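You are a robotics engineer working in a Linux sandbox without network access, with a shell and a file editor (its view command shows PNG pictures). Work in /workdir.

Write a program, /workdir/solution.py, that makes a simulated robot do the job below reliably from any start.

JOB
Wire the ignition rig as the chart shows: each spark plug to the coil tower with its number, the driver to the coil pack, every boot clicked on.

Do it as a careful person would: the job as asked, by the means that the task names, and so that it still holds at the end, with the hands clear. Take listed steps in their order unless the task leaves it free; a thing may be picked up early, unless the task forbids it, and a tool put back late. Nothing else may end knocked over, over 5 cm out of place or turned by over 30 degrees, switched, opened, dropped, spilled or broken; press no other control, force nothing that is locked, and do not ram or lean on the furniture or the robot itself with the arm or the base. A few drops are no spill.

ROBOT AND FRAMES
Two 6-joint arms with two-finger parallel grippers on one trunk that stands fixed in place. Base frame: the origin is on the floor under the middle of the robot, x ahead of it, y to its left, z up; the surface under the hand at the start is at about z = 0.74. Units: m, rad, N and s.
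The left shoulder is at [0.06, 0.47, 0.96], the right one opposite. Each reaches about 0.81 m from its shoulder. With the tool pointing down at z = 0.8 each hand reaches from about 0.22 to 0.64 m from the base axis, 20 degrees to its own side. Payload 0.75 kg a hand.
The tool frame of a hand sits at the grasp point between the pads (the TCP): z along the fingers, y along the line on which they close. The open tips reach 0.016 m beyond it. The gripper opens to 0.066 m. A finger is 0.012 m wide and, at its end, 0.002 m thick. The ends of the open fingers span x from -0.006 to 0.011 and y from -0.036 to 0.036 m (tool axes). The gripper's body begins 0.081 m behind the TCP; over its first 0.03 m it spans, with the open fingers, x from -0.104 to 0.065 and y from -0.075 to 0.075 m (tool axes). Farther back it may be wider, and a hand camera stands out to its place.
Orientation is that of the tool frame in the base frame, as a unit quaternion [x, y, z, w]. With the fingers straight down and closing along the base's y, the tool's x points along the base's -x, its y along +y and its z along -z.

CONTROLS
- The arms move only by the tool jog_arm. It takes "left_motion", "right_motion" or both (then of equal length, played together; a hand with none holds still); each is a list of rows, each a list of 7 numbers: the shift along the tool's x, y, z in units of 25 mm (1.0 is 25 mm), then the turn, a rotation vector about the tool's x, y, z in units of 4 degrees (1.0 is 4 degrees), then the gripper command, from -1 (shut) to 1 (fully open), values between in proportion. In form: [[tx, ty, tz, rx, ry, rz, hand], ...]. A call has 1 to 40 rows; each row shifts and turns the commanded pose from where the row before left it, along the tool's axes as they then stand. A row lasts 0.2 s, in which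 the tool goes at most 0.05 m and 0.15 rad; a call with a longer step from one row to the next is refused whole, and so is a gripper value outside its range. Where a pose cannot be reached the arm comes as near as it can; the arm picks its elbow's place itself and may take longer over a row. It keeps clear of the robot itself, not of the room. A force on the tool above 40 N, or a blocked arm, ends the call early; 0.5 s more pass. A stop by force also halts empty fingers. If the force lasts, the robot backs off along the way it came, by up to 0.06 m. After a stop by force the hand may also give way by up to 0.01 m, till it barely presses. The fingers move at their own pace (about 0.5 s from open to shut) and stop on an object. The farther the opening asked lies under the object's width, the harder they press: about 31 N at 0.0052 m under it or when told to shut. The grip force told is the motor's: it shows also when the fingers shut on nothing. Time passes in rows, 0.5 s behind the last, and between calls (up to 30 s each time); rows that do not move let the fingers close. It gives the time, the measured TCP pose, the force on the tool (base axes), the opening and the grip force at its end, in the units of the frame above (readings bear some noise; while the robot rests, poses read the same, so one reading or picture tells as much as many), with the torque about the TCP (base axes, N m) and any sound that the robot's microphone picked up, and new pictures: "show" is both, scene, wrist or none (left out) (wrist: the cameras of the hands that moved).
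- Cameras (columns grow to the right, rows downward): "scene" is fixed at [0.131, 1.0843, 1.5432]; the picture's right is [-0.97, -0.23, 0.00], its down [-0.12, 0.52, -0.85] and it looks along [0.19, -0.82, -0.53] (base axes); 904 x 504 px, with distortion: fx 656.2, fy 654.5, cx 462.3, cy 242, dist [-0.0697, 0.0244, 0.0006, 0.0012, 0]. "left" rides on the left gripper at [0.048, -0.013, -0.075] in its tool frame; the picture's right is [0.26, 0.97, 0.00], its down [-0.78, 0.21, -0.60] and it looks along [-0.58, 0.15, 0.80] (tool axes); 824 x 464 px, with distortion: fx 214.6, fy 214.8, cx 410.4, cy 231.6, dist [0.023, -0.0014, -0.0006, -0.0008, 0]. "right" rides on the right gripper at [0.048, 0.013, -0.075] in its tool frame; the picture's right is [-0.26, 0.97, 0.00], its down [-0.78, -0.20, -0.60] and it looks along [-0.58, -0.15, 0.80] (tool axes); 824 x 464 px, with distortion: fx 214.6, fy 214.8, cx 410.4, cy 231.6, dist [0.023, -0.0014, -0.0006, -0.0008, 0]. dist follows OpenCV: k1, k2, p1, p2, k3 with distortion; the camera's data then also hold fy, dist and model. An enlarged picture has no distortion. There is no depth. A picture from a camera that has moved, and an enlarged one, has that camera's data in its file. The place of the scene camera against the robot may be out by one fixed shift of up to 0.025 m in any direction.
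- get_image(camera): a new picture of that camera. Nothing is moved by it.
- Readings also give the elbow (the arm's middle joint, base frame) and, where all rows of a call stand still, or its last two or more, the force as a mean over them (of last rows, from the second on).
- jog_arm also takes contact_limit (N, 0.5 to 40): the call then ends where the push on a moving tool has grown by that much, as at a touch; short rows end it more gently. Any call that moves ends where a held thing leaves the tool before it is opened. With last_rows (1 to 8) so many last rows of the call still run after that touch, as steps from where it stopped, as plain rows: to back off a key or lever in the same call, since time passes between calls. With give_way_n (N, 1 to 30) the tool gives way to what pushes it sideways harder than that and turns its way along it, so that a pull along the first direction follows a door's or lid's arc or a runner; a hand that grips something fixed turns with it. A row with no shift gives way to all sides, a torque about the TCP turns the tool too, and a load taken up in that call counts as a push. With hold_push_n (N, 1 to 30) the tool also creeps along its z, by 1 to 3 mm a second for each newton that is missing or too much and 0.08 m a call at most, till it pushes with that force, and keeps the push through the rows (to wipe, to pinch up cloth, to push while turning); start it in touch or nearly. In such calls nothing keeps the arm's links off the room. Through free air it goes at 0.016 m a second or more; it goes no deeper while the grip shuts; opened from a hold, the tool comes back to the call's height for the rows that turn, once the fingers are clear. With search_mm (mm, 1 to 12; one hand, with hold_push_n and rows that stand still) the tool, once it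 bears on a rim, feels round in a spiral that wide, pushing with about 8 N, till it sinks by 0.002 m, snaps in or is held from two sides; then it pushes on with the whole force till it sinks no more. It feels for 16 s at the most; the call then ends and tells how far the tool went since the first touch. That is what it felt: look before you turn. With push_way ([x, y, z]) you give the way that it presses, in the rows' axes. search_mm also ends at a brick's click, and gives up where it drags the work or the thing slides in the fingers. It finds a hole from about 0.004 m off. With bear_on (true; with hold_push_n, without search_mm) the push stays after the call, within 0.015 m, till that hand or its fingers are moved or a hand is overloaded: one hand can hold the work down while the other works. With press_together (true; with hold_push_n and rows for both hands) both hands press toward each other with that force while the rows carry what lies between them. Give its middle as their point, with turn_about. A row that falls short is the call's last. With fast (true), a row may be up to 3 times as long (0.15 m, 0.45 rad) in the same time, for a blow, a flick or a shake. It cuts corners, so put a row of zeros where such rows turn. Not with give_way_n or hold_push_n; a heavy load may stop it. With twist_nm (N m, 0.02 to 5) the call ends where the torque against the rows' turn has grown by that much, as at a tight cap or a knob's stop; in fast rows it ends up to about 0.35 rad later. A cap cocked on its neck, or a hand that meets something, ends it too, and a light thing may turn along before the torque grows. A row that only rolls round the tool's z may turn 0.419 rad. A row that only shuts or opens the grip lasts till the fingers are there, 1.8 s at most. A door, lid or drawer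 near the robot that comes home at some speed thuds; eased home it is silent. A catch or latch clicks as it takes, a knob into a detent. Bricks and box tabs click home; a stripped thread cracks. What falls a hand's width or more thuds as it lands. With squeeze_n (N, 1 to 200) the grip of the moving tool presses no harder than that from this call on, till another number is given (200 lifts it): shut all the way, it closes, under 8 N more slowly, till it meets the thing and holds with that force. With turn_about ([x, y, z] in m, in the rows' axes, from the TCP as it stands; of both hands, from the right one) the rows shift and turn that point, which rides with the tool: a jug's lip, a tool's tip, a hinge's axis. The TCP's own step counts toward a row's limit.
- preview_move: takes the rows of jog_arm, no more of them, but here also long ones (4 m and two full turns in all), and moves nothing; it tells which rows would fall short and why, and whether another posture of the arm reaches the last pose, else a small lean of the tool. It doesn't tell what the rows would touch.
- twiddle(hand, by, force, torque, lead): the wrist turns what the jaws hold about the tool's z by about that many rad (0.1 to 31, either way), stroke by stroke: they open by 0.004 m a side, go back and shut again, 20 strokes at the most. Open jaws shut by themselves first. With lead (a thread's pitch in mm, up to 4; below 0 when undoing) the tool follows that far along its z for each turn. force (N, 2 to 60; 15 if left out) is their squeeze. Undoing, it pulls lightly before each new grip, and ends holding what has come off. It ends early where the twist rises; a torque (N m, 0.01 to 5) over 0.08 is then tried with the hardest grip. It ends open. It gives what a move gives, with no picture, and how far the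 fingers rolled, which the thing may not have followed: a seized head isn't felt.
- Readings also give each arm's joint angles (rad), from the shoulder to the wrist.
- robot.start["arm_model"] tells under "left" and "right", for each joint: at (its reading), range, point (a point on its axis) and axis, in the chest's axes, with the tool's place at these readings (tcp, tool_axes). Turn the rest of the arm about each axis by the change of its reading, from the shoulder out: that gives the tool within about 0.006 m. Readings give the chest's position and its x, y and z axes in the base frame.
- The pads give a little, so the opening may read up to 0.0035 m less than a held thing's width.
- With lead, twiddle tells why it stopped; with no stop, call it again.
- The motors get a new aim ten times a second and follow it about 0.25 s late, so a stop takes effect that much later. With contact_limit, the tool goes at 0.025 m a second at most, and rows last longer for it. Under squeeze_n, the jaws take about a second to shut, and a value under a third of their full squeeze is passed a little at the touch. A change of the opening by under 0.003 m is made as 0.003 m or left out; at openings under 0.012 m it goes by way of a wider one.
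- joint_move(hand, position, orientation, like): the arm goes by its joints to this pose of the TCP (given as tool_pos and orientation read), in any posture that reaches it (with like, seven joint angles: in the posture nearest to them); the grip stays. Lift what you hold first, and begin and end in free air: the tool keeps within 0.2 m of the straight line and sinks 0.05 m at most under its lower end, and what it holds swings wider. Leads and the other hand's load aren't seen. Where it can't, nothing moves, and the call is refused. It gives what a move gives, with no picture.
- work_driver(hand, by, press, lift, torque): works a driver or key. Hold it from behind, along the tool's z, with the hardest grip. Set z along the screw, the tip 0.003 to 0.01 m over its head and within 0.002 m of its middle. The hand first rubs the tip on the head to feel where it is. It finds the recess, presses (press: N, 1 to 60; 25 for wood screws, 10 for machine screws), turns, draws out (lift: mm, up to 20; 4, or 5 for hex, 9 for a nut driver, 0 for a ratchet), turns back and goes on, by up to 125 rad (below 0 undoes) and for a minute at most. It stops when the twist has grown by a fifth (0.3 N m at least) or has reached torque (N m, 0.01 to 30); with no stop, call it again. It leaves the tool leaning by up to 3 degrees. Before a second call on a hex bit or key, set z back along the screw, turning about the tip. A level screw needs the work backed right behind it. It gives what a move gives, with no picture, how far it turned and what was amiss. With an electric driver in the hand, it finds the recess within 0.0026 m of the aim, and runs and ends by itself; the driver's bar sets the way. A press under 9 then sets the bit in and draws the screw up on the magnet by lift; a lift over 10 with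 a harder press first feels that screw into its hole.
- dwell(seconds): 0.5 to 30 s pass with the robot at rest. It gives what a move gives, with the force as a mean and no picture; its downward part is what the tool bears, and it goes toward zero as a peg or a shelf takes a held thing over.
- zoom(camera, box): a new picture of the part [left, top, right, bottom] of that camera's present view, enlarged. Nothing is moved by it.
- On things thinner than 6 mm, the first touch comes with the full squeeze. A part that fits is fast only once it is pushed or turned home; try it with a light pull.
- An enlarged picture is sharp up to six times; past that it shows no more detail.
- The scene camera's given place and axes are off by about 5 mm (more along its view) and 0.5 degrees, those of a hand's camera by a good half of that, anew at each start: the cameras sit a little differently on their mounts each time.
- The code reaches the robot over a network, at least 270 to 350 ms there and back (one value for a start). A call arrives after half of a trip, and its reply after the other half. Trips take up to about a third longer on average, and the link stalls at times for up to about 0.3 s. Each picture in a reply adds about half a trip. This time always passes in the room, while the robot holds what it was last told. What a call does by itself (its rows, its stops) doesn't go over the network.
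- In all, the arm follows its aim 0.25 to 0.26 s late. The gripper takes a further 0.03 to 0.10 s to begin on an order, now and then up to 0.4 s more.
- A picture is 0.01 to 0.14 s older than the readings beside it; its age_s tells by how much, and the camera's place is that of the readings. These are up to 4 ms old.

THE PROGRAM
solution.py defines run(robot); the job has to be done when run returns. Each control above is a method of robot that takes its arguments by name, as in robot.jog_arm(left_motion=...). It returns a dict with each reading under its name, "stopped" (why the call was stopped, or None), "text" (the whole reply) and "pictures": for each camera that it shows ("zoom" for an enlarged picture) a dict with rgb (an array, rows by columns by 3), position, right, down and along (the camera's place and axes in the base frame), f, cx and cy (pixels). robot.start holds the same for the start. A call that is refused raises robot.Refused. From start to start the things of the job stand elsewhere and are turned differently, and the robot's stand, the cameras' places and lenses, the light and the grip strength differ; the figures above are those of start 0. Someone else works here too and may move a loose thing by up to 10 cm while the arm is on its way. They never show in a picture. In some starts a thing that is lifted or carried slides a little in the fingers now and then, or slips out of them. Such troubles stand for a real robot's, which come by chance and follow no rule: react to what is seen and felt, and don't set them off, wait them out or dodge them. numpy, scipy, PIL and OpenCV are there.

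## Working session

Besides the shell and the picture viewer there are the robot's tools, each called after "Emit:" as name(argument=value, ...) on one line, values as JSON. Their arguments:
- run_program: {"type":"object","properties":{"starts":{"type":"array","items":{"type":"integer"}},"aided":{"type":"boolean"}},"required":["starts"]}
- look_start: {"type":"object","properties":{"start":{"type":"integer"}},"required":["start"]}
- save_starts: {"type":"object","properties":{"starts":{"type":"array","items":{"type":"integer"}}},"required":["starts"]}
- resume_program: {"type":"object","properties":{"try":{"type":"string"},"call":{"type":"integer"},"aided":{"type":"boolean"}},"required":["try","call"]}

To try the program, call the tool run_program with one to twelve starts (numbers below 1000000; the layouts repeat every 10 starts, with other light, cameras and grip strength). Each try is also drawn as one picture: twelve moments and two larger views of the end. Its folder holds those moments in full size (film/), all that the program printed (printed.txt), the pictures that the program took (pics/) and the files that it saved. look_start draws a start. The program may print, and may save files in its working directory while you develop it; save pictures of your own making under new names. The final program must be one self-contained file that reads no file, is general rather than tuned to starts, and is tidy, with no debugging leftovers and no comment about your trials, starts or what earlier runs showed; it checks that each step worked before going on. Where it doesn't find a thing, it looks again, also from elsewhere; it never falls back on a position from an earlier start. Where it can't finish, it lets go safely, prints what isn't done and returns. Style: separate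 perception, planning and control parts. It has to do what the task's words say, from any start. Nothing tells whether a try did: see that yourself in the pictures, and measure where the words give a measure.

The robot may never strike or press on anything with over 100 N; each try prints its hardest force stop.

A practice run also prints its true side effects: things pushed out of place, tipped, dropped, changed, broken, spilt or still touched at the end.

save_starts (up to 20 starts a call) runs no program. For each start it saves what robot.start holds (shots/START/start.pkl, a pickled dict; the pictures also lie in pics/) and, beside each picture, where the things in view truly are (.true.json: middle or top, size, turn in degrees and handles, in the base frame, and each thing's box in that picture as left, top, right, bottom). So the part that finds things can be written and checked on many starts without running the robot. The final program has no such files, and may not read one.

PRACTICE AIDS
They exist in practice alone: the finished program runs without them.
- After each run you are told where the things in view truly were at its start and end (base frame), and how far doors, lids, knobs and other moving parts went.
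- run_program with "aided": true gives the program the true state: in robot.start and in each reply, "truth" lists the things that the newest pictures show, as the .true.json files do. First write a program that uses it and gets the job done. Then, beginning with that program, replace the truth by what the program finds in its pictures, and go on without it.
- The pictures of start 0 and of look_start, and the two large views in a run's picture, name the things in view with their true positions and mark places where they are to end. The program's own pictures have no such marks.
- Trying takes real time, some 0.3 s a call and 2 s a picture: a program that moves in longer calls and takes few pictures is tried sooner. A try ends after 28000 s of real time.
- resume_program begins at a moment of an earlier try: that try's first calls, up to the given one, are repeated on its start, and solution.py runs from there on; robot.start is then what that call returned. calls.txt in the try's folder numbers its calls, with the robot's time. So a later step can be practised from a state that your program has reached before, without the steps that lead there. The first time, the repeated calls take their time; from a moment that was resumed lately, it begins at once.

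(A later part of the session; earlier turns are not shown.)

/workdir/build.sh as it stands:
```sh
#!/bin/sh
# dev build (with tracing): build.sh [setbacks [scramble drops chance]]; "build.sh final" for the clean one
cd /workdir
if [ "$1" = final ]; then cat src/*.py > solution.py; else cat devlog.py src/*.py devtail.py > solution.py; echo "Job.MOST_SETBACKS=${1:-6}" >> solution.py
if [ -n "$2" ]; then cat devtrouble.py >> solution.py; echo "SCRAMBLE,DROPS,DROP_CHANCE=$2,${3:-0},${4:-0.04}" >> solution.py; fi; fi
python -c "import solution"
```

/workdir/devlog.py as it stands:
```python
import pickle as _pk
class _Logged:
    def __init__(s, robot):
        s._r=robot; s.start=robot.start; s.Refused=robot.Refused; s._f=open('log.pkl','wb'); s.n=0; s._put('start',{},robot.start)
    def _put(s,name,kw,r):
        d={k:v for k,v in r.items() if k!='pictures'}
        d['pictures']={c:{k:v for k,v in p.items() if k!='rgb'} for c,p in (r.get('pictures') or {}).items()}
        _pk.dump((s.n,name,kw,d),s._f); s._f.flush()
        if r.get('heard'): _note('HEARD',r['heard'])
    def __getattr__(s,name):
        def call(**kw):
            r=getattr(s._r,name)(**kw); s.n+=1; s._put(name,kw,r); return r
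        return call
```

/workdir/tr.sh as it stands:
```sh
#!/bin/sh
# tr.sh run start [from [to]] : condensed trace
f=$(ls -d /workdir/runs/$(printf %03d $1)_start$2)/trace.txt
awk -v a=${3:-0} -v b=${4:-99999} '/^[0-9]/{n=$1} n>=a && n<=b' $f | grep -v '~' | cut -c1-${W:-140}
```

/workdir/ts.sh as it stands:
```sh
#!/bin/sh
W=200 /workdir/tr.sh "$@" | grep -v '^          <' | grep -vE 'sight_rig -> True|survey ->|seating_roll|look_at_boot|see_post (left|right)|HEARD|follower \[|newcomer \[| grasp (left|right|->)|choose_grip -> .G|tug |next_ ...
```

View /workdir/view/a.jpg

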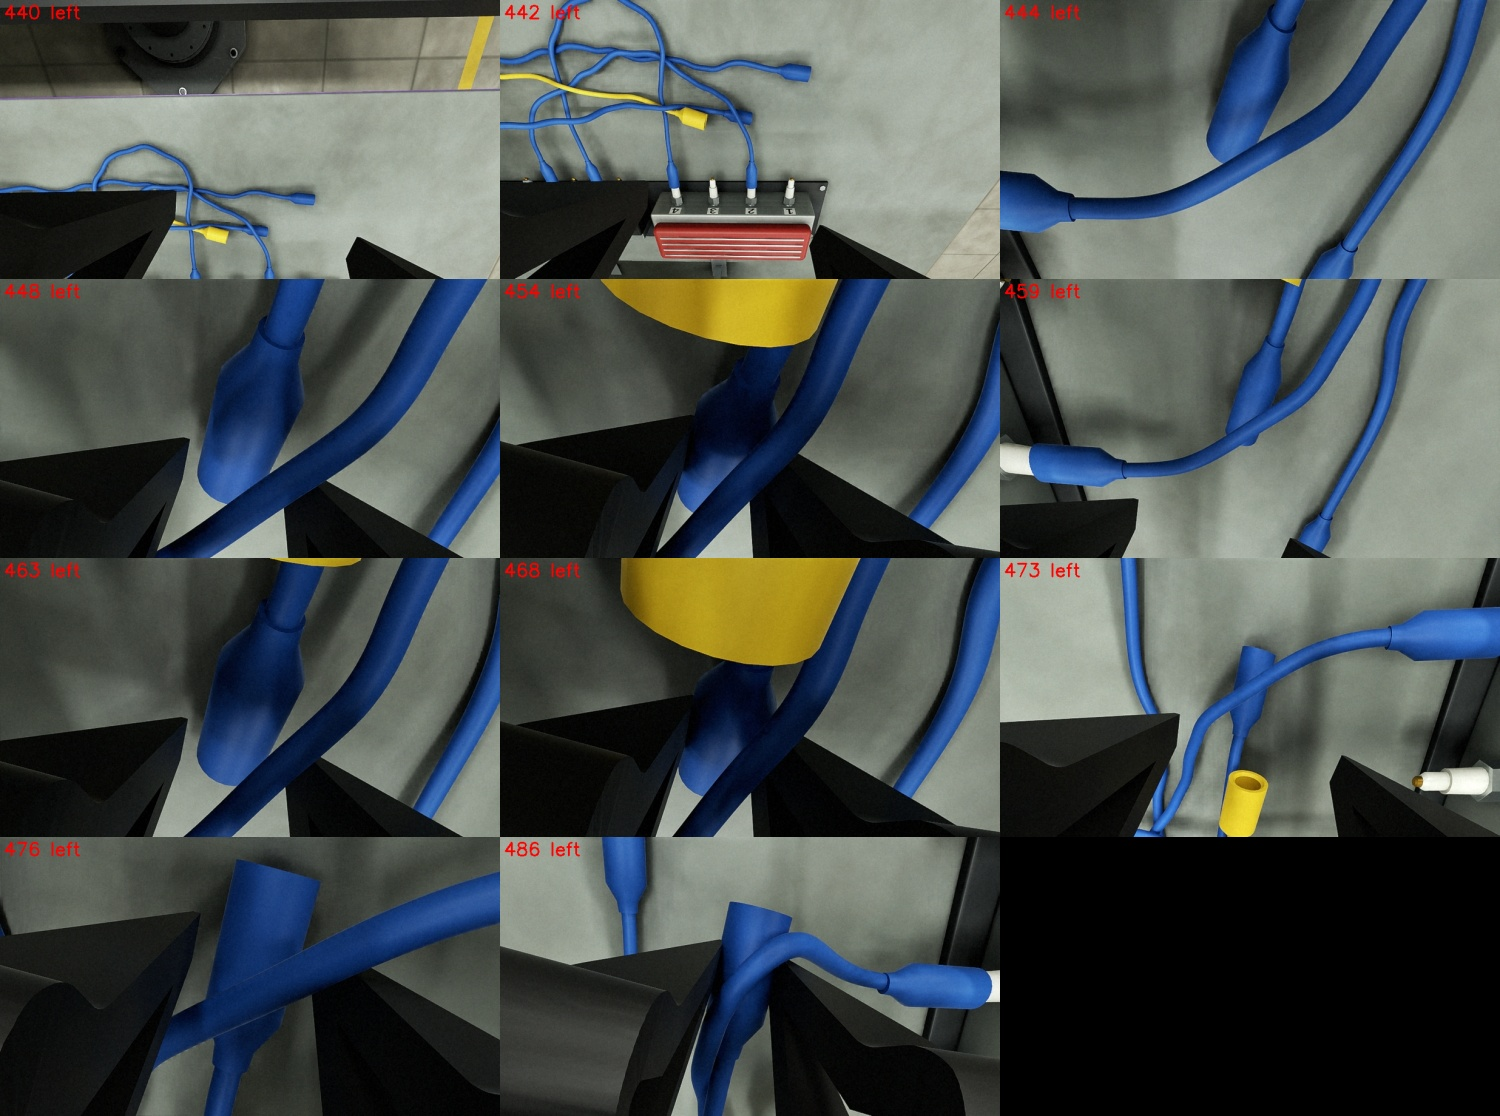

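```bash
cd /workdir && ./ts.sh 15 40 | grep -vE 'check_posts \[\]|PUSH . click|take_other_end|carry' | head -130
```

```text
55 lay_down -> <b [-205. 277 -33] [-19 54 0] 1.00>
78 lay_down -> <b [ -71 -307 -33] [ 11 -56 0] 1.00>
100 lay_down -> <b [-225 -328 -33] [ 5 -57 0] 1.00>
100 SCRAMBLED
100 begin_plug_lead [[0 4] [1 7] [2 6] [3 5]]
106 take right <b [ -78 -211 -40] [ -2 -57 0] 0.91>
126 follower -> <b [-60 344 -40] [ 3 57 0] 0.96>
126 take left <b [-60 344 -40] [ 3 57 0] 0.96>
137 DROP right <b [ -79 -236 62] [ -2 -57 2] 0.86>
141 FAILED a move was cut short: the held thing left the tool (forced)
143 held -> True <b [-14. -0 20] [-50 -1 28] 0.88> w=0.0178
144 held -> False <b [-15 1 21] [-50 0 28] 0.86> w=0.0
147 begin_plug_lead [[0 4] [1 7] [2 6] [3 5]]
156 follower -> <b [ -64 -212. -40] [ 2 -57 0] 0.94>
156 take right <b [ -64 -212. -40] [ 2 -57 0] 0.94>
170 DROP left <b [-45 119 70] [57 0 0] 0.88>
174 FAILED a move was cut short: the held thing left the tool (forced)
175 held -> False <b [-14. -0 20] [-50 -1 28] 0.88> w=0.0
180 held -> True <b [-9 1 19. ] [-49 0 30] 0.84> w=0.0178
180 begin_plug_lead [[0 4] [1 7] [2 6] [3 5]]
180 hoist right
191 follower -> None
196 follower -> None
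201 follower -> <b [-36 143 -40] [14 56 0] 0.93>
201 take left <b [-36 143 -40] [14 56 0] 0.93>
252 finish_lead 5 3
254 held -> True <b [-9 1 18] [-49 0 29] 0.88> w=0.0178
259 held -> True <b [-10 1 19] [-50 0 28] 0.80> w=0.0178
286 begin_plug_lead [[0 4] [1 7] [2 6]]
292 take left <b [-114 275 -40] [ 3 57 0] 0.98>
312 follower -> <b [ -79 -279 -40] [ 9 -57 0] 0.78>
312 take right <b [ -79 -279 -40] [ 9 -57 0] 0.78>
363 finish_lead 6 2
394 begin_plug_lead [[0 4] [1 7]]
400 take right <b [ -94 -286 -40] [ 21 -53 0] 0.82>
419 follower -> <b [-203 258 -40] [-7 57 0] 0.94>
419 take left <b [-203 258 -40] [-7 57 0] 0.94>
439 held -> True <b [-15. -0 20. ] [-50 1 28] 0.84> w=0.0178
492 PUSH 1 NOCLICK
493 held -> True <b [-9 -0 14] [-49 0 29] 0.80> w=0.0167
510 PUSH 1 NOCLICK
517 finish_lead 7 1
524 held -> True <b [-15 1 18. ] [-51 -1 25] 0.79> w=0.0176
547 see_post -> <b [ 15 -125 1] [57 0 0] 0.98>
549 begin_plug_lead [[0 4]]
555 take left <b [-228 261 -40] [ 4 57 0] 0.97>
574 follower -> <b [-234 -296 -40] [ 1 -57 0] 0.95>
574 take right <b [-234 -296 -40] [ 1 -57 0] 0.95>
622 finish_lead 4 0
624 held -> True <b [-14. 1 17] [-50 -1 28] 0.77> w=0.0178
629 held -> True <b [-14 1 18. ] [-50 0 28] 0.79> w=0.0178
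654 begin_driver_lead
661 draw_driver_lead <y [ -44 -322 -38] [ 1 -57 0] 0.91> 0.3500
675 lay_down -> <y [ -70 -546 -38] [ -3 -57 0] 1.00>
675 begin_driver_lead
682 take right <y [ -57. -176 -38] [ 2 57 0] 0.99>
693 held -> True <y [-16. 2 16] [-50 1 28] 0.83> w=0.0218
696 held -> True <y [-15 2 15] [-50 2 28] 0.83> w=0.0218
701 held -> True <y [-16 2 16. ] [-50 2 28] 0.83> w=0.0218
727 see_post -> <y [ 14 -173 -0] [57 -2 -8] 0.97>
751 PUSH 8 NOCLICK
752 held -> True <y [-7 1 15. ] [-50 -2 28] 0.74> w=0.0215
776 PUSH 8 NOCLICK
781 see_post -> <y [ 15 -173 0] [57 1 -2] 0.90>
783 finish_lead 9 8
789 newcomer -> <y [-153 -429. -38] [ 5 -57 0] 0.98>
790 take right <y [-153 -429. -38] [ 5 -57 0] 0.98>
800 held -> True <y [-15 2. 19] [-50 1 28] 0.77> w=0.0217
832 see_post -> <y [ 15 -299 0] [57 0 0] 0.91>
840 check_posts
884 PUSH 3 NOCLICK
885 held -> True <b [-10 -0 14] [-49 1 30] 0.76> w=0.0173
899 PUSH 3 NOCLICK
913 held -> True <b [-15. -0 19] [-50 1 28] 0.77> w=0.0172
935 PUSH 3 NOCLICK
957 PUSH 3 NOCLICK
978 see_post -> <b [ 15 -126 1] [57 0 0] 0.98>
981 see_post -> <y [ 15 -173 1. ] [57 1 -2] 0.91>
984 see_post -> <y [ 15 -299 0] [57 0 -1] 0.91>
991 check_posts
1018 see_post -> <b [ 15 -126 1] [57 0 0] 0.97>
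1021 see_post -> <y [ 15 -173 1] [57 1 -2] 0.91>
1024 see_post -> <y [ 15 -299 0] [57 0 -1] 0.93>
```

```bash
cd /workdir && ./ts.sh 15 43 | grep -vE 'check_posts \[\]|PUSH . click|take_other_end' | head -150
```

```text
53 lay_down -> <b [-235. 407 -33] [-14 56 0] 1.00>
76 lay_down -> <b [-110 306 -33] [14 56 0] 1.00>
98 lay_down -> <y [-123 -278 -31] [ -5 -57 0] 1.00>
98 SCRAMBLED
98 begin_plug_lead [[0 4] [1 7] [2 6] [3 5]]
104 take left <b [-73 204 -40] [ 6 57 0] 0.85>
115 held -> True <b [-11 1. 24] [-50 1 29] 0.82> w=0.0171
129 held -> True <b [-12 0 22. ] [-50 -1 28] 0.79> w=0.0179
138 follower -> <b [-144 -348 -40] [ -6 -57 0] 0.96>
138 take right <b [-144 -348 -40] [ -6 -57 0] 0.96>
148 carry 3 5
149 DROP left <b [-71 224 61] [ 7 57 -1] 0.79>
153 FAILED a move was cut short: the held thing left the tool (forced)
154 held -> False <b [-12 0 22. ] [-50 -1 28] 0.79> w=0.0
159 begin_plug_lead [[0 4] [1 7] [2 6] [3 5]]
168 follower -> <b [-76 197 -40] [ 7 57 0] 0.87>
168 take left <b [-76 197 -40] [ 7 57 0] 0.87>
178 carry 3 5
183 held -> True <b [-13 0 18. ] [-50 1 29] 0.87> w=0.0179
215 finish_lead 5 3
217 held -> True <b [-14. -0. 17] [-50 0 28] 0.77> w=0.0179
246 begin_plug_lead [[0 4] [1 7] [2 6]]
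252 take left <b [-46 290 -40] [ 6 57 0] 0.98>
272 follower -> <b [-103 -263. -40] [ -4 -57 0] 0.79>
272 take right <b [-103 -263. -40] [ -4 -57 0] 0.79>
283 held -> True <b [-11. 0 20] [-48 2 31] 0.77> w=0.0175
283 carry 2 6
293 held -> True <b [-13. 0 18] [-50 1 29] 0.83> w=0.0179
320 finish_lead 6 2
322 held -> True <b [-11 0 20] [-49 1 30] 0.84> w=0.0175
327 held -> True <b [-11 0 20] [-49 1 29] 0.79> w=0.0175
352 begin_plug_lead [[0 4] [1 7]]
358 take right <b [-149 -169 -40] [ 11 -56 0] 0.90>
377 follower -> <b [-206 385 -40] [-3 57 0] 0.98>
377 take left <b [-206 385 -40] [-3 57 0] 0.98>
387 carry 1 7
392 held -> True <b [-13 1. 19] [-49 2 29] 0.87> w=0.0179
395 DROP left <b [-19 239 0] [57 0 0] 0.87>
398 FAILED a move was cut short: the held thing left the tool (forced)
399 held -> False <b [-13 1. 19] [-49 2 29] 0.87> w=0.0
405 held -> True <b [-15 -0. 17. ] [-51 0 26] 0.78> w=0.0167
405 begin_plug_lead [[0 4] [1 7]]
405 hoist right
416 follower -> None
421 follower -> <b [-178 138 -40] [-3 57 0] 0.75>
421 take left <b [-178 138 -40] [-3 57 0] 0.75>
431 held -> True <b [-17 0 15] [-55 -1 17] 0.60> w=0.0179
431 carry 1 7
436 held -> True <b [-17 0 15] [-55 0 17] 0.89> w=0.0179
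441 held -> True <b [-17 0 15] [-55 0 17] 0.86> w=0.0179
466 finish_lead 7 1
495 see_post -> <b [ 14 -125 1] [57 0 0] 0.99>
497 begin_plug_lead [[0 4]]
503 take left <b [-114 309 -40] [12 56 0] 0.93>
522 follower -> <b [-217 -235 -40] [-11 -56 0] 0.94>
522 take right <b [-217 -235 -40] [-11 -56 0] 0.94>
532 held -> True <b [-15 0 20. ] [-51 2 27] 0.76> w=0.0175
532 carry 0 4
567 finish_lead 4 0
569 held -> True <b [-15. 0. 18] [-50 0 28] 0.80> w=0.0175
587 send -> STOP [14. 0 0] [0 0] [-3 -5 1] [0. 0. 0. 0. 0. 0.] -1  1 (right hand): 40N
588 PUSH 4 NOCLICK
594 send -> STOP [13 -0 0] [-0 0] [-3 -5 -1] [0. 0. 0. 0. 0. 0.] -1  1 (right hand): 40N
595 PUSH 4 NOCLICK
600 see_post -> <b [13 -0 1] [57 0 0] 0.81>
609 held -> True <b [-17 0 15] [-50 2 28] 0.67> w=0.0171
622 send -> BIGLAG right [ 2 -68 22 -6 -6 8] [ 1. 1. 0 -0 0 1] [15 22 -4]
625 send -> BIGLAG right [ 4 -60 -7 -5 -1 3] [ 1. 0 0 -0 1. 1] [-1. -2 -7]
626 begin_driver_lead
633 draw_driver_lead <y [-16. 89 -38] [57 -1 0] 0.77> 0.3500
644 send -> BIGLAG right [ -4 -93 -30 -1 10. -5] [ 1 1. 0 -0 0 0] [ 9 21 -15]
645 send -> STOP  2 (right hand): 40N
646 FAILED a move was cut short:  2 (right hand): 40N
649 held -> False <y [-50 -0. 46. ] [-47 0 33] 0.62> w=0.0049
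649 put_away right
650 send -> BIGLAG right [ -1 -70 -12 -1. -0 -8] [ 1 1. 0 -0 1. 0] [-1 -1. -9. ]
655 lay_down -> <y [-101 -276 -38] [ -5 -57 0] 1.00>
656 begin_driver_lead
663 draw_driver_lead <y [ -41 -256 -38] [ 45 -35 0] 0.97> 0.3500
677 lay_down -> <y [ -63 -545 -38] [ 22 -53 0] 1.00>
677 begin_driver_lead
684 take right <y [-134 -182 -38] [-11 56 0] 0.97>
725 see_post -> <y [ 15 -173 0] [57 0 -1] 0.94>
727 finish_lead 9 8
733 newcomer -> <y [-158 -406 -38] [ 22 -53 0] 0.96>
734 take right <y [-158 -406 -38] [ 22 -53 0] 0.96>
744 held -> True <y [-14 0. 16] [-50 1 29] 0.79> w=0.0217
752 held -> True <y [-14 -0. 16. ] [-50 0 29] 0.85> w=0.0217
772 see_post -> <y [ 15 -299 0] [57 0 0] 0.93>
780 check_posts
813 PUSH 0 NOCLICK
814 held -> True <b [-8 0 12] [-49 -1 30] 0.78> w=0.0167
833 PUSH 0 NOCLICK
871 PUSH 0 NOCLICK
897 PUSH 0 NOCLICK
938 PUSH 3 NOCLICK
939 held -> True <b [-4 0 17] [-50 2 28] 0.79> w=0.0175
957 PUSH 3 NOCLICK
992 PUSH 3 NOCLICK
993 held -> True <b [-13 1. 17] [-50 2 29] 0.79> w=0.0167
1015 PUSH 3 NOCLICK
1036 see_post -> <b [ 14 -126 1] [57 -1 0] 0.97>
1039 see_post -> <y [ 15 -173 1. ] [57 0 -1] 0.90>
1042 see_post -> <y [ 15 -299 0] [57 1 -1] 0.91>
1049 check_posts
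1076 see_post -> <b [ 14 -126 1] [57 -1 0] 0.99>
1079 see_post -> <y [ 15 -173 1] [57 0 -1] 0.91>
1082 see_post -> <y [ 15 -299 0] [57 1 -1] 0.90>
```

```bash
cd /workdir && ls runs/ | tail -3; d=$(ls -d runs/*15* | head -1); echo $d; ls $d | head -20; cat tr.sh; for s in 40 41 42 43 45 46 47; do echo == $s; ./tr.sh 15 $s | awk '/check_posts *$/{f=1} f' | grep -E 'see_post ->' | sed -E 's/ +/ /g; s/see_post -> //' | head -24 | tr '\n' ';'; echo; done
```

```text
015_start47
015_start48
015_start49
runs/015_start40
calls.txt
film
film.png
frames.pkl
log.pkl
pics
printed.txt
solution.py
trace.txt
#!/bin/sh
# tr.sh run start [from [to]] : condensed trace
f=$(ls -d /workdir/runs/$(printf %03d $1)_start$2)/trace.txt
awk -v a=${3:-0} -v b=${4:-99999} '/^[0-9]/{n=$1} n>=a && n<=b' $f | grep -v '~' | cut -c1-${W:-140}
== 40
844 <b [ 15. 310.2 0.5] [57 1 -4] 0.99>;847 <b [ 15.6 240.2 0.9] [57 0 -1] 0.99>;850 <b [ 14.6 170.3 1.1] [57 1 -1] 0.99>;853 <b [14.5 99.6 1. ] [57 -6 -1] 0.99>;904 <b [ 15.8 100. 0.6] [57 0 -1] 0.96>;962 <b [ 15.8 100.1 0.3] [57 0 0] 0.96>;969 <b [15. 0. 1.5] [57 0 0] 0.99>;972 <b [ 14.8 -41.8 1.5] [57 2 0] 0.99>;975 <b [ 14.9 -84.1 1.8] [57 -1 -1] 0.99>;978 <b [ 15.1 -126.1 1.6] [57 0 0] 0.98>;981 <y [ 15.2 -173.8 1. ] [57 1 -2] 0.91>;984 <y [ 15.6 -299.9 0.7] [57 0 -1] 0.91>;995 <b [ 15. 310.2 0.5] [57 2 -3] 1.00>;998 <b [ 15.5 240.2 0.9] [57 1 -1] 0.99>;1001 <b [ 14.9 170.3 1.1] [57 1 0] 0.99>;1004 <b [ 15.6 100.2 1. ] [57 0 -1] 0.99>;1009 <b [15. -0. 1.6] [57 0 0] 0.99>;1012 <b [ 14.8 -41.8 1.6] [57 2 0] 0.99>;1015 <b [ 14.9 -84.1 1.6] [57 -1 -1] 0.99>;1018 <b [ 15.1 -126.1 1.6] [57 0 0] 0.97>;1021 <y [ 15.3 -173.8 1.2] [57 1 -2] 0.91>;1024 <y [ 15.5 -299.8 0.7] [57 0 -1] 0.93>;
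== 41
759 <b [ 15.5 310.1 0.9] [57 -1 0] 0.99>;762 <b [ 15. 240.4 1. ] [57 2 -1] 1.00>;765 <b [ 15.3 170.1 1.1] [57 -1 0] 1.00>;768 <b [ 15.1 100.1 1.3] [57 -1 0] 0.99>;773 <b [14.6 0.1 1.6] [57 1 0] 0.99>;776 <b [ 14.9 -42. 1.4] [57 1 0] 0.99>;779 <b [ 14.8 -84. 1.8] [57 0 1] 0.99>;782 <b [ 15. -126.1 1.6] [57 0 -1] 0.99>;785 <y [ 14.2 -174. 0.9] [57 1 -1] 0.92>;788 <y [ 15.6 -299.8 0.8] [57 0 -1] 0.93>;
== 42
1017 <b [ 15.4 310.3 1. ] [57 1 -1] 0.99>;1020 <b [ 15.3 240.2 1.2] [57 1 -1] 1.00>;1023 <b [ 14.7 170. 1.2] [57 -1 0] 0.99>;1026 <b [ 15.1 100. 1.1] [57 -2 0] 1.00>;1031 <b [14.1 0.3 1.3] [57 3 -2] 1.00>;1034 <b [ 14.5 -42.4 1.4] [57 -3 1] 1.00>;1037 <b [ 15. -84. 1.5] [57 1 0] 0.99>;1040 <b [ 15.1 -126.1 1.4] [57 0 -1] 0.99>;1043 <y [ 15.3 -174. 0.9] [57 0 -1] 0.91>;1046 <y [ 15.4 -299.6 0.4] [57 2 -2] 0.91>;
== 43
784 <b [ 14.6 311. 1. ] [57 8 2] 0.99>;838 <b [ 16.2 309.8 0.5] [57 0 0] 0.95>;902 <b [ 16.2 310. 0.3] [57 0 -1] 0.99>;907 <b [ 15.2 240.3 1.2] [57 1 0] 0.99>;910 <b [ 14.4 170.2 1.5] [57 0 2] 0.98>;913 <b [14.3 99.8 0.9] [57 -4 -5] 0.99>;962 <b [ 15.4 100. 0.7] [57 0 -1] 0.97>;1020 <b [ 15.7 100. 0.4] [57 0 0] 0.97>;1027 <b [14.6 -0.1 1.6] [57 -1 -1] 0.99>;1030 <b [ 14.9 -41.9 1.6] [57 1 0] 0.99>;1033 <b [ 14.7 -84. 2. ] [57 0 1] 0.97>;1036 <b [ 14.8 -126.2 1.8] [57 -1 0] 0.97>;1039 <y [ 15.4 -173.9 1. ] [57 0 -1] 0.90>;1042 <y [ 15.5 -299.9 0.5] [57 1 -1] 0.91>;1053 <b [ 16. 310.1 0.9] [57 0 -1] 0.99>;1056 <b [ 15. 240.3 1.3] [57 1 0] 0.99>;1059 <b [ 14.6 170.1 1.4] [57 0 2] 0.98>;1062 <b [ 15.4 100.3 1.1] [57 0 -1] 0.99>;1067 <b [14.6 -0.1 1.7] [57 -1 -1] 0.99>;1070 <b [ 14.8 -42. 1.7] [57 1 0] 0.99>;1073 <b [ 14.6 -84. 2. ] [57 0 1] 0.98>;1076 <b [ 14.8 -126.2 1.9] [57 -1 0] 0.99>;1079 <y [ 15.4 -173.9 1.1] [57 0 -1] 0.91>;1082 <y [ 15.4 -299.9 0.6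] [57 1 -1] 0.90>;
== 45
809 <b [ 15.9 310.2 0.9] [57 0 -1] 1.00>;812 <b [ 15.4 240.3 1. ] [57 1 -1] 0.99>;815 <b [ 15.4 170.1 1.1] [57 0 -1] 0.98>;818 <b [ 15.4 100.1 1.1] [57 -1 -1] 0.98>;823 <b [14.5 0.1 1.8] [57 2 0] 0.99>;826 <b [ 14.5 -41.7 1.9] [57 2 1] 0.99>;829 <b [ 14.8 -84. 1.8] [57 0 -1] 0.99>;832 <b [ 15. -126. 1.7] [57 0 0] 0.99>;835 <y [ 14.3 -174. 1. ] [57 0 -1] 0.90>;838 <y [ 14.4 -299.8 0.6] [57 2 -5] 0.92>;
== 46
689 <b [ 14.2 310.4 1. ] [57 2 1] 0.99>;692 <b [ 14.7 240.5 1.2] [57 3 0] 0.99>;695 <b [ 15.2 170. 1.2] [57 -1 -1] 0.99>;698 <b [ 15.1 100.2 1.1] [57 -2 -1] 0.98>;703 <b [14.3 -0.5 1.9] [57 -3 4] 1.00>;706 <b [ 14.3 -41.9 1.9] [57 3 3] 0.99>;709 <b [ 14.4 -84.3 1.7] [57 -2 -2] 1.00>;712 <b [ 15. -126.2 1.7] [57 -1 0] 0.99>;715 <y [ 14.6 -174. 1.3] [57 0 -1] 0.92>;718 <y [ 15.5 -299.8 0.7] [57 1 0] 0.92>;
== 47
766 <b [ 15. 310.1 0.9] [57 0 -1] 0.99>;769 <b [ 15.4 240.2 1. ] [57 1 -1] 1.00>;772 <b [ 15.2 170.1 1.1] [57 0 1] 0.98>;775 <b [14.8 99.9 1.2] [57 -2 1] 1.00>;780 <b [15. 0. 1.3] [57 0 0] 0.99>;783 <b [ 15.1 -42. 1.3] [57 1 0] 0.99>;786 <b [ 15.2 -84.1 1.5] [57 0 0] 0.98>;789 <b [ 15.3 -126.1 1.4] [57 -1 -1] 0.99>;792 <y [ 14.7 -174. 0.8] [57 1 -1] 0.92>;795 <y [ 15.8 -299.8 0.1] [57 1 0] 0.91>;
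```

```bash
cd /workdir
grep -c pop runs/014_*/trace.txt runs/015_*/trace.txt | tr '\n' ' '; ./build.sh 12 && tail -2 solution.py
```

```text
runs/014_start30/trace.txt:0 runs/014_start31/trace.txt:0 runs/014_start32/trace.txt:0 runs/014_start33/trace.txt:0 runs/014_start34/trace.txt:0 runs/014_start35/trace.txt:0 runs/014_start36/trace.txt:0 runs/014_start37/trace.txt:0 runs/014_start38/trace.txt:0 runs/014_start39/trace.txt:0 runs/015_start40/trace.txt:0 runs/015_start41/trace.txt:0 runs/015_start42/trace.txt:0 runs/015_start43/trace.txt:0 runs/015_start44/trace.txt:1 runs/015_start45/trace.txt:0 runs/015_start46/trace.txt:0 runs/015_start47/trace.txt:0 runs/015_start48/trace.txt:3 runs/015_start49/trace.txt:0     _tr=open('trace.txt','w'); _fr=open('frames.pkl','wb'); _R=_Logged(robot); _run(_R)
Job.MOST_SETBACKS=12
```

Emit:
run_program(starts=[50,51,52,53,54,55,56,57,58,59], aided=false)

```text
start 50: the program ran to its end; ended at 861 s after 638 calls; force stops 0; side effects: none; picture: runs/016_start50/film.png
truly, at the start (base frame, m): blue lead middle [0.249, -0.032, 0.745]; blue lead boot middle [0.271, 0.24, 0.749], turned -4.0 degrees; blue lead boot middle [0.228, -0.304, 0.749], turned 175.0 degrees; blue lead middle [0.386, -0.098, 0.745]; blue lead boot middle [0.432, 0.171, 0.75], turned 176.0 degrees; blue lead boot middle [0.351, -0.369, 0.749], turned -6.0 degrees; blue lead middle [0.372, 0.071, 0.745]; blue lead boot middle [0.391, 0.344, 0.749], turned -4.0 degrees; blue lead boot middle [0.353, -0.201, 0.749], turned 176.0 degrees; blue lead middle [0.426, 0.074, 0.745]; blue lead boot middle [0.435, 0.347, 0.749], turned -2.0 degrees; blue lead boot middle [0.413, -0.199, 0.749], turned 171.0 degrees; yellow lead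 middle [0.445, -0.148, 0.746]; yellow lead boot middle [0.442, 0.015, 0.751], turned -179.0 degrees; yellow lead boot middle [0.449, -0.311, 0.751], turned -179.0 degrees
truly, at the end (base frame, m): blue lead middle [0.366, 0.146, 0.773]; blue lead boot middle [0.487, 0.3, 0.792], turned 88.0 degrees; blue lead boot middle [0.487, -0.01, 0.792], turned -92.0 degrees; blue lead middle [0.348, 0.017, 0.767]; blue lead boot middle [0.487, 0.09, 0.792], turned -85.0 degrees; blue lead boot middle [0.487, -0.052, 0.792], turned -91.0 degrees; blue lead middle [0.381, 0.045, 0.767]; blue lead boot middle [0.487, 0.229, 0.792], turned 95.0 degrees; blue lead boot middle [0.487, -0.136, 0.792], turned -106.0 degrees; blue lead middle [0.36, 0.034, 0.765]; blue lead boot middle [0.487, 0.16, 0.792], turned 93.0 degrees; blue lead boot middle [0.487, -0.094, 0.792], turned -80.0 degrees; yellow lead middle [0.402, -0.251, 0.783]; yellow lead boot middle [0.486, -0.184, 0.792], turned -86.0 degrees; yellow lead boot middle [0.487, -0.31, 0.793], turned -66.0 degrees
The rig is wired: all ten boots clicked on and were seen to sit home.

start 51: the program ran to its end; ended at 870 s after 616 calls; force stops 0; side effects: none; picture: runs/016_start51/film.png
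truly, at the start (base frame, m): blue lead middle [0.27, 0.099, 0.745]; blue lead boot middle [0.282, 0.372, 0.749], turned -2.0 degrees; blue lead boot middle [0.258, -0.173, 0.749], turned 177.0 degrees; blue lead middle [0.302, -0.012, 0.745]; blue lead boot middle [0.327, 0.26, 0.749], turned -6.0 degrees; blue lead boot middle [0.276, -0.284, 0.749], turned 175.0 degrees; blue lead middle [0.378, 0.135, 0.745]; blue lead boot middle [0.414, 0.406, 0.749], turned -10.0 degrees; blue lead boot middle [0.353, -0.137, 0.749], turned 173.0 degrees; blue lead middle [0.394, -0.022, 0.745]; blue lead boot middle [0.436, 0.247, 0.749], turned -12.0 degrees; blue lead boot middle [0.369, -0.294, 0.749], turned 175.0 degrees; yellow lead middle [0.467, -0.155, 0.746]; yellow lead boot middle [0.464, 0.008, 0.751], turned -179.0 degrees; yellow lead boot middle [0.47, -0.318, 0.751], turned -179.0 degrees
truly, at the end (base frame, m): blue lead middle [0.365, 0.195, 0.774]; blue lead boot middle [0.487, 0.35, 0.792], turned 86.0 degrees; blue lead boot middle [0.487, 0.04, 0.792], turned -93.0 degrees; blue lead middle [0.356, 0.083, 0.769]; blue lead boot middle [0.487, 0.21, 0.792], turned 81.0 degrees; blue lead boot middle [0.486, -0.044, 0.792], turned -92.0 degrees; blue lead middle [0.381, 0.097, 0.766]; blue lead boot middle [0.487, 0.28, 0.792], turned 86.0 degrees; blue lead boot middle [0.487, -0.086, 0.792], turned -106.0 degrees; blue lead middle [0.352, 0.071, 0.764]; blue lead boot middle [0.486, 0.141, 0.791], turned 62.0 degrees; blue lead boot middle [0.487, -0.002, 0.792], turned -91.0 degrees; yellow lead middle [0.402, -0.2, 0.781]; yellow lead boot middle [0.487, -0.134, 0.792], turned -80.0 degrees; yellow lead boot middle [0.486, -0.26, 0.792],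 turned -94.0 degrees
The rig is wired: all ten boots clicked on and were seen to sit home.

start 52: the program ran to its end; ended at 854 s after 610 calls; force stops 1, the hardest at 40 N; side effects: none; picture: runs/016_start52/film.png
truly, at the start (base frame, m): blue lead middle [0.265, -0.033, 0.745]; blue lead boot middle [0.264, 0.24, 0.749], turned 0.0 degrees; blue lead boot middle [0.267, -0.306, 0.749], turned 180.0 degrees; blue lead middle [0.314, 0.089, 0.745]; blue lead boot middle [0.319, 0.362, 0.749], turned -1.0 degrees; blue lead boot middle [0.308, -0.184, 0.749], turned 179.0 degrees; blue lead middle [0.347, 0.017, 0.745]; blue lead boot middle [0.347, 0.289, 0.749], turned 0.0 degrees; blue lead boot middle [0.347, -0.257, 0.749], turned -180.0 degrees; blue lead middle [0.466, 0.098, 0.745]; blue lead boot middle [0.467, 0.372, 0.749], turned 0.0 degrees; blue lead boot middle [0.466, -0.174, 0.749], turned 180.0 degrees; yellow lead middle [0.438, -0.143, 0.746]; yellow lead boot middle [0.442, 0.019, 0.751], turned 179.0 degrees; yellow lead boot middle [0.434, -0.307, 0.751], turned 179.0 degrees
truly, at the end (base frame, m): blue lead middle [0.365, 0.146, 0.772]; blue lead boot middle [0.486, 0.3, 0.792], turned 83.0 degrees; blue lead middle [0.356, 0.038, 0.769]; blue lead boot middle [0.487, 0.16, 0.792], turned 74.0 degrees; blue lead boot middle [0.487, -0.094, 0.792], turned -72.0 degrees; blue lead middle [0.38, 0.046, 0.766]; blue lead boot middle [0.487, 0.229, 0.792], turned 84.0 degrees; blue lead boot middle [0.487, -0.136, 0.792], turned -103.0 degrees; blue lead middle [0.353, 0.018, 0.766]; blue lead boot middle [0.487, -0.052, 0.792], turned 93.0 degrees; yellow lead middle [0.403, -0.25, 0.78]; yellow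 lead boot middle [0.487, -0.184, 0.792], turned -87.0 degrees; yellow lead boot middle [0.487, -0.31, 0.792], turned -112.0 degrees
The rig is wired: all ten boots clicked on and were seen to sit home.

start 53: the program ran to its end; ended at 890 s after 635 calls; force stops 0; side effects: none; picture: runs/016_start53/film.png
truly, at the start (base frame, m): blue lead middle [0.384, -0.051, 0.745]; blue lead boot middle [0.418, 0.221, 0.749], turned -6.0 degrees; blue lead boot middle [0.353, -0.322, 0.749], turned 173.0 degrees; blue lead middle [0.287, -0.001, 0.745]; blue lead boot middle [0.307, 0.271, 0.749], turned -5.0 degrees; blue lead boot middle [0.265, -0.273, 0.749], turned 176.0 degrees; blue lead middle [0.331, 0.103, 0.745]; blue lead boot middle [0.318, 0.375, 0.749], turned 6.0 degrees; blue lead boot middle [0.314, -0.169, 0.749], turned 172.0 degrees; blue lead middle [0.415, 0.037, 0.745]; blue lead boot middle [0.443, 0.309, 0.749], turned -6.0 degrees; blue lead boot middle [0.386, -0.234, 0.749], turned 173.0 degrees; yellow lead middle [0.455, -0.047, 0.746]; yellow lead boot middle [0.432, 0.114, 0.751], turned -173.0 degrees; yellow lead boot middle [0.478, -0.209, 0.751], turned -172.0 degrees
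truly, at the end (base frame, m): blue lead middle [0.352, 0.074, 0.764]; blue lead boot middle [0.487, 0.14, 0.792], turned 87.0 degrees; blue lead middle [0.377, 0.095, 0.777]; blue lead boot middle [0.486, 0.279, 0.792], turned 90.0 degrees; blue lead boot middle [0.487, -0.086, 0.792], turned -93.0 degrees; blue lead middle [0.365, 0.196, 0.774]; blue lead boot middle [0.487, 0.35, 0.792], turned 89.0 degrees; blue lead middle [0.358, 0.082, 0.769]; blue lead boot middle [0.487, 0.21, 0.792], turned 85.0 degrees; blue lead boot middle [0.487, -0.044, 0.792], turned -104.0 degrees; yellow lead middle [0.403, -0.2, 0.781]; yellow lead boot middle [0.487, -0.134, 0.792], turned -88.0 degrees; yellow lead boot middle [0.487, -0.26, 0.792], turned -95.0 degrees
The rig is wired: all ten boots clicked on and were seen to sit home.

start 54: the program ran to its end; ended at 1030 s after 704 calls; force stops 0; side effects: none; picture: runs/016_start54/film.png
truly, at the start (base frame, m): blue lead middle [0.313, -0.002, 0.745]; blue lead boot middle [0.31, 0.272, 0.749], turned 1.0 degrees; blue lead boot middle [0.316, -0.274, 0.749], turned -180.0 degrees; blue lead middle [0.371, 0.026, 0.745]; blue lead boot middle [0.346, 0.298, 0.749], turned 5.0 degrees; blue lead boot middle [0.394, -0.246, 0.749], turned -175.0 degrees; blue lead middle [0.461, 0.2, 0.745]; blue lead boot middle [0.392, 0.464, 0.749], turned 15.0 degrees; blue lead boot middle [0.53, -0.064, 0.749], turned 15.0 degrees; blue lead middle [0.464, -0.08, 0.745]; blue lead boot middle [0.44, 0.192, 0.749], turned 5.0 degrees; blue lead boot middle [0.489, -0.352, 0.749], turned -175.0 degrees; yellow lead middle [0.54, -0.068, 0.752]; yellow lead boot middle [0.547, 0.095, 0.751],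 turned 172.0 degrees; yellow lead boot middle [0.549, -0.23, 0.751], turned 8.0 degrees
truly, at the end (base frame, m): blue lead middle [0.415, 0.197, 0.773]; blue lead boot middle [0.537, 0.35, 0.791], turned 84.0 degrees; blue lead middle [0.43, 0.097, 0.764]; blue lead boot middle [0.536, 0.28, 0.791], turned 74.0 degrees; blue lead boot middle [0.537, -0.086, 0.792], turned -97.0 degrees; blue lead middle [0.401, 0.076, 0.765]; blue lead boot middle [0.537, 0.14, 0.792], turned -60.0 degrees; blue lead boot middle [0.536, -0.003, 0.791], turned -89.0 degrees; blue lead middle [0.407, 0.083, 0.769]; blue lead boot middle [0.537, 0.21, 0.792], turned -93.0 degrees; blue lead boot middle [0.537, -0.044, 0.792], turned -82.0 degrees; yellow lead middle [0.452, -0.199, 0.791]; yellow lead boot middle [0.537, -0.134, 0.792], turned 89.0 degrees; yellow lead boot middle [0.537, -0.26, 0.792], turned 95.0 degrees
The rig is wired: all ten boots clicked on and were seen to sit home.

start 55: the program ran to its end; ended at 857 s after 621 calls; force stops 0; side effects: none; picture: runs/016_start55/film.png
truly, at the start (base frame, m): blue lead middle [0.264, 0.061, 0.745]; blue lead boot middle [0.276, 0.334, 0.749], turned -2.0 degrees; blue lead boot middle [0.252, -0.211, 0.749], turned 170.0 degrees; blue lead middle [0.307, -0.05, 0.745]; blue lead boot middle [0.297, 0.223, 0.749], turned 2.0 degrees; blue lead boot middle [0.315, -0.323, 0.749], turned -178.0 degrees; blue lead middle [0.381, 0.111, 0.747]; blue lead boot middle [0.451, 0.373, 0.749], turned -2.0 degrees; blue lead boot middle [0.261, -0.132, 0.757], turned 65.0 degrees; blue lead middle [0.351, 0.044, 0.745]; blue lead boot middle [0.332, 0.315, 0.749], turned -1.0 degrees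; blue lead boot middle [0.419, -0.218, 0.749], turned -159.0 degrees; yellow lead middle [0.456, -0.056, 0.746]; yellow lead boot middle [0.451, 0.107, 0.751], turned -179.0 degrees; yellow lead boot middle [0.459, -0.219, 0.751], turned -179.0 degrees
truly, at the end (base frame, m): blue lead middle [0.365, 0.196, 0.771]; blue lead boot middle [0.487, 0.35, 0.792], turned 89.0 degrees; blue lead boot middle [0.486, 0.04, 0.79], turned -118.0 degrees; blue lead middle [0.379, 0.097, 0.772]; blue lead boot middle [0.487, 0.28, 0.792], turned 89.0 degrees; blue lead boot middle [0.487, -0.086, 0.792], turned -94.0 degrees; blue lead middle [0.35, 0.074, 0.768]; blue lead boot middle [0.487, 0.14, 0.792], turned 83.0 degrees; blue lead boot middle [0.487, -0.002, 0.792], turned -90.0 degrees; blue lead middle [0.36, 0.084, 0.762]; blue lead boot middle [0.486, 0.21, 0.792], turned 78.0 degrees; blue lead boot middle [0.487, -0.044, 0.792], turned -90.0 degrees; yellow lead middle [0.403, -0.2, 0.781]; yellow lead boot middle [0.487, -0.134, 0.792], turned -87.0 degrees; yellow lead boot middle [0.487, -0.26, 0.792], turned -95.0 degrees
The rig is wired: all ten boots clicked on and were seen to sit home.

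start 56: the program ran to its end; ended at 900 s after 617 calls; force stops 0; side effects: none; picture: runs/016_start56/film.png
truly, at the start (base frame, m): blue lead middle [0.294, 0.009, 0.745]; blue lead boot middle [0.294, 0.283, 0.749], turned 0.0 degrees; blue lead boot middle [0.294, -0.263, 0.749], turned 180.0 degrees; blue lead middle [0.342, -0.071, 0.745]; blue lead boot middle [0.335, 0.202, 0.749], turned 1.0 degrees; blue lead boot middle [0.348, -0.344, 0.749], turned -179.0 degrees; blue lead middle [0.478, -0.038, 0.745]; blue lead boot middle [0.501, 0.234, 0.749], turned -5.0 degrees; blue lead boot middle [0.466, -0.311, 0.749], turned 179.0 degrees; blue lead middle [0.401, 0.049, 0.745]; blue lead boot middle [0.381, 0.321, 0.749], turned 6.0 degrees; blue lead boot middle [0.392, -0.223, 0.749], turned 170.0 degrees; yellow lead middle [0.522, -0.136, 0.746]; yellow lead boot middle [0.522, 0.027, 0.751], turned 180.0 degrees; yellow lead boot middle [0.521, -0.299, 0.751], turned -180.0 degrees
truly, at the end (base frame, m): blue lead middle [0.415, 0.196, 0.775]; blue lead boot middle [0.537, 0.35, 0.791], turned 78.0 degrees; blue lead boot middle [0.537, 0.04, 0.792], turned -91.0 degrees; blue lead middle [0.405, 0.081, 0.77]; blue lead boot middle [0.536, 0.21, 0.792], turned 86.0 degrees; blue lead boot middle [0.536, -0.044, 0.792], turned -96.0 degrees; blue lead middle [0.401, 0.078, 0.764]; blue lead boot middle [0.537, 0.14, 0.792], turned 88.0 degrees; blue lead boot middle [0.537, -0.003, 0.791], turned -94.0 degrees; blue lead middle [0.431, 0.098, 0.767]; blue lead boot middle [0.537, 0.28, 0.792], turned 89.0 degrees; blue lead boot middle [0.537, -0.086, 0.792], turned -97.0 degrees; yellow lead middle [0.453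, -0.199, 0.782]; yellow lead boot middle [0.537, -0.134, 0.792], turned 85.0 degrees; yellow lead boot middle [0.536, -0.26, 0.792], turned 68.0 degrees
The rig is wired: all ten boots clicked on and were seen to sit home.

start 57: the program ran to its end; ended at 923 s after 641 calls; force stops 0; side effects: none; picture: runs/016_start57/film.png
truly, at the start (base frame, m): blue lead middle [0.299, -0.158, 0.745]; blue lead boot middle [0.29, 0.115, 0.749], turned 2.0 degrees; blue lead boot middle [0.309, -0.431, 0.749], turned -178.0 degrees; blue lead middle [0.373, -0.154, 0.745]; blue lead boot middle [0.374, 0.12, 0.749], turned 0.0 degrees; blue lead boot middle [0.374, -0.427, 0.749], turned -177.0 degrees; blue lead middle [0.442, 0.065, 0.747]; blue lead boot middle [0.438, 0.331, 0.749], turned -11.0 degrees; blue lead boot middle [0.529, -0.188, 0.751], turned -98.0 degrees; blue lead middle [0.47, -0.071, 0.745]; blue lead boot middle [0.465, 0.201, 0.749], turned -4.0 degrees; blue lead boot middle [0.521, -0.337, 0.749], turned -162.0 degrees; yellow lead middle [0.496, -0.099, 0.746]; yellow lead boot middle [0.481, 0.063, 0.751], turned -179.0 degrees; yellow lead boot middle [0.517, -0.261, 0.751], turned -171.0 degrees
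truly, at the end (base frame, m): blue lead middle [0.416, 0.094, 0.772]; blue lead boot middle [0.537, 0.25, 0.792], turned 83.0 degrees; blue lead boot middle [0.537, -0.06, 0.792], turned -121.0 degrees; blue lead middle [0.429, -0.003, 0.771]; blue lead boot middle [0.537, 0.18, 0.792], turned -74.0 degrees; blue lead boot middle [0.537, -0.186, 0.792], turned -161.0 degrees; blue lead middle [0.4, -0.025, 0.767]; blue lead boot middle [0.536, 0.041, 0.791], turned -88.0 degrees; blue lead boot middle [0.537, -0.102, 0.792], turned -95.0 degrees; blue lead middle [0.41, -0.017, 0.762]; blue lead boot middle [0.536, 0.11, 0.792], turned 43.0 degrees; blue lead boot middle [0.537, -0.144, 0.792], turned 100.0 degrees; yellow lead middle [0.452, -0.301, 0.781]; yellow lead boot middle [0.536, -0.234, 0.792], turned -85.0 degrees; yellow lead boot middle [0.536, -0.36, 0.792], turned -154.0 degrees
The rig is wired: all ten boots clicked on and were seen to sit home.

start 58: the program ran to its end; ended at 916 s after 641 calls; force stops 0; side effects: none; picture: runs/016_start58/film.png
truly, at the start (base frame, m): blue lead middle [0.256, 0.061, 0.745]; blue lead boot middle [0.258, 0.335, 0.749], turned 0.0 degrees; blue lead boot middle [0.255, -0.211, 0.749], turned 179.0 degrees; blue lead middle [0.41, -0.194, 0.745]; blue lead boot middle [0.436, 0.078, 0.751], turned -173.0 degrees; blue lead boot middle [0.388, -0.466, 0.749], turned 174.0 degrees; blue lead middle [0.351, 0.006, 0.745]; blue lead boot middle [0.328, 0.277, 0.749], turned 5.0 degrees; blue lead boot middle [0.374, -0.267, 0.749], turned -175.0 degrees; blue lead middle [0.437, 0.003, 0.745]; blue lead boot middle [0.402, 0.273, 0.749], turned 3.0 degrees; blue lead boot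 middle [0.481, -0.266, 0.749], turned -174.0 degrees; yellow lead middle [0.472, -0.133, 0.759]; yellow lead boot middle [0.506, 0.019, 0.802], turned 38.0 degrees; yellow lead boot middle [0.448, -0.292, 0.751], turned 168.0 degrees
truly, at the end (base frame, m): blue lead middle [0.365, 0.095, 0.772]; blue lead boot middle [0.486, 0.25, 0.792], turned 84.0 degrees; blue lead boot middle [0.487, -0.06, 0.792], turned -96.0 degrees; blue lead middle [0.349, -0.031, 0.766]; blue lead boot middle [0.487, 0.041, 0.792], turned -53.0 degrees; blue lead middle [0.382, -0.004, 0.765]; blue lead boot middle [0.487, 0.18, 0.792], turned 86.0 degrees; blue lead boot middle [0.487, -0.186, 0.792], turned -114.0 degrees; blue lead middle [0.359, -0.015, 0.764]; blue lead boot middle [0.487, 0.11, 0.792], turned -85.0 degrees; blue lead boot middle [0.487, -0.143, 0.792], turned -134.0 degrees; yellow lead middle [0.401, -0.29, 0.789]; yellow lead boot middle [0.487, -0.234, 0.792], turned 92.0 degrees; yellow lead boot middle [0.487, -0.36, 0.792], turned -86.0 degrees
The rig is wired: all ten boots clicked on and were seen to sit home.

start 59: the program ran to its end; ended at 885 s after 616 calls; force stops 0; side effects: none; picture: runs/016_start59/film.png
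truly, at the start (base frame, m): blue lead middle [0.248, 0.078, 0.745]; blue lead boot middle [0.243, 0.351, 0.749], turned 1.0 degrees; blue lead boot middle [0.254, -0.195, 0.749], turned -179.0 degrees; blue lead middle [0.298, 0.081, 0.745]; blue lead boot middle [0.299, 0.354, 0.749], turned 0.0 degrees; blue lead boot middle [0.297, -0.192, 0.749], turned 180.0 degrees; blue lead middle [0.343, 0.071, 0.745]; blue lead boot middle [0.347, 0.344, 0.749], turned -1.0 degrees; blue lead boot middle [0.34, -0.202, 0.749], turned 179.0 degrees; blue lead middle [0.413, 0.078, 0.745]; blue lead boot middle [0.444, 0.349, 0.749], turned -6.0 degrees; blue lead boot middle [0.383, -0.194, 0.749], turned 173.0 degrees; yellow lead middle [0.473, -0.046, 0.746]; yellow lead boot middle [0.46, 0.116, 0.751], turned -175.0 degrees; yellow lead boot middle [0.486, -0.209, 0.751], turned -175.0 degrees
truly, at the end (base frame, m): blue lead middle [0.365, 0.195, 0.774]; blue lead boot middle [0.487, 0.35, 0.791], turned 75.0 degrees; blue lead middle [0.38, 0.095, 0.765]; blue lead boot middle [0.487, 0.279, 0.791], turned 88.0 degrees; blue lead boot middle [0.487, -0.086, 0.792], turned -92.0 degrees; blue lead middle [0.357, 0.085, 0.77]; blue lead boot middle [0.487, 0.21, 0.792], turned 96.0 degrees; blue lead boot middle [0.487, -0.044, 0.792], turned -92.0 degrees; blue lead middle [0.352, 0.072, 0.764]; blue lead boot middle [0.486, 0.141, 0.792], turned 72.0 degrees; blue lead boot middle [0.487, -0.002, 0.792], turned -91.0 degrees; yellow lead middle [0.403, -0.2, 0.78]; yellow lead boot middle [0.486, -0.134, 0.792], turned -81.0 degrees; yellow lead boot middle [0.487, -0.26, 0.792], turned -98.0 degrees
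The rig is wired: all ten boots clicked on and were seen to sit home.
```

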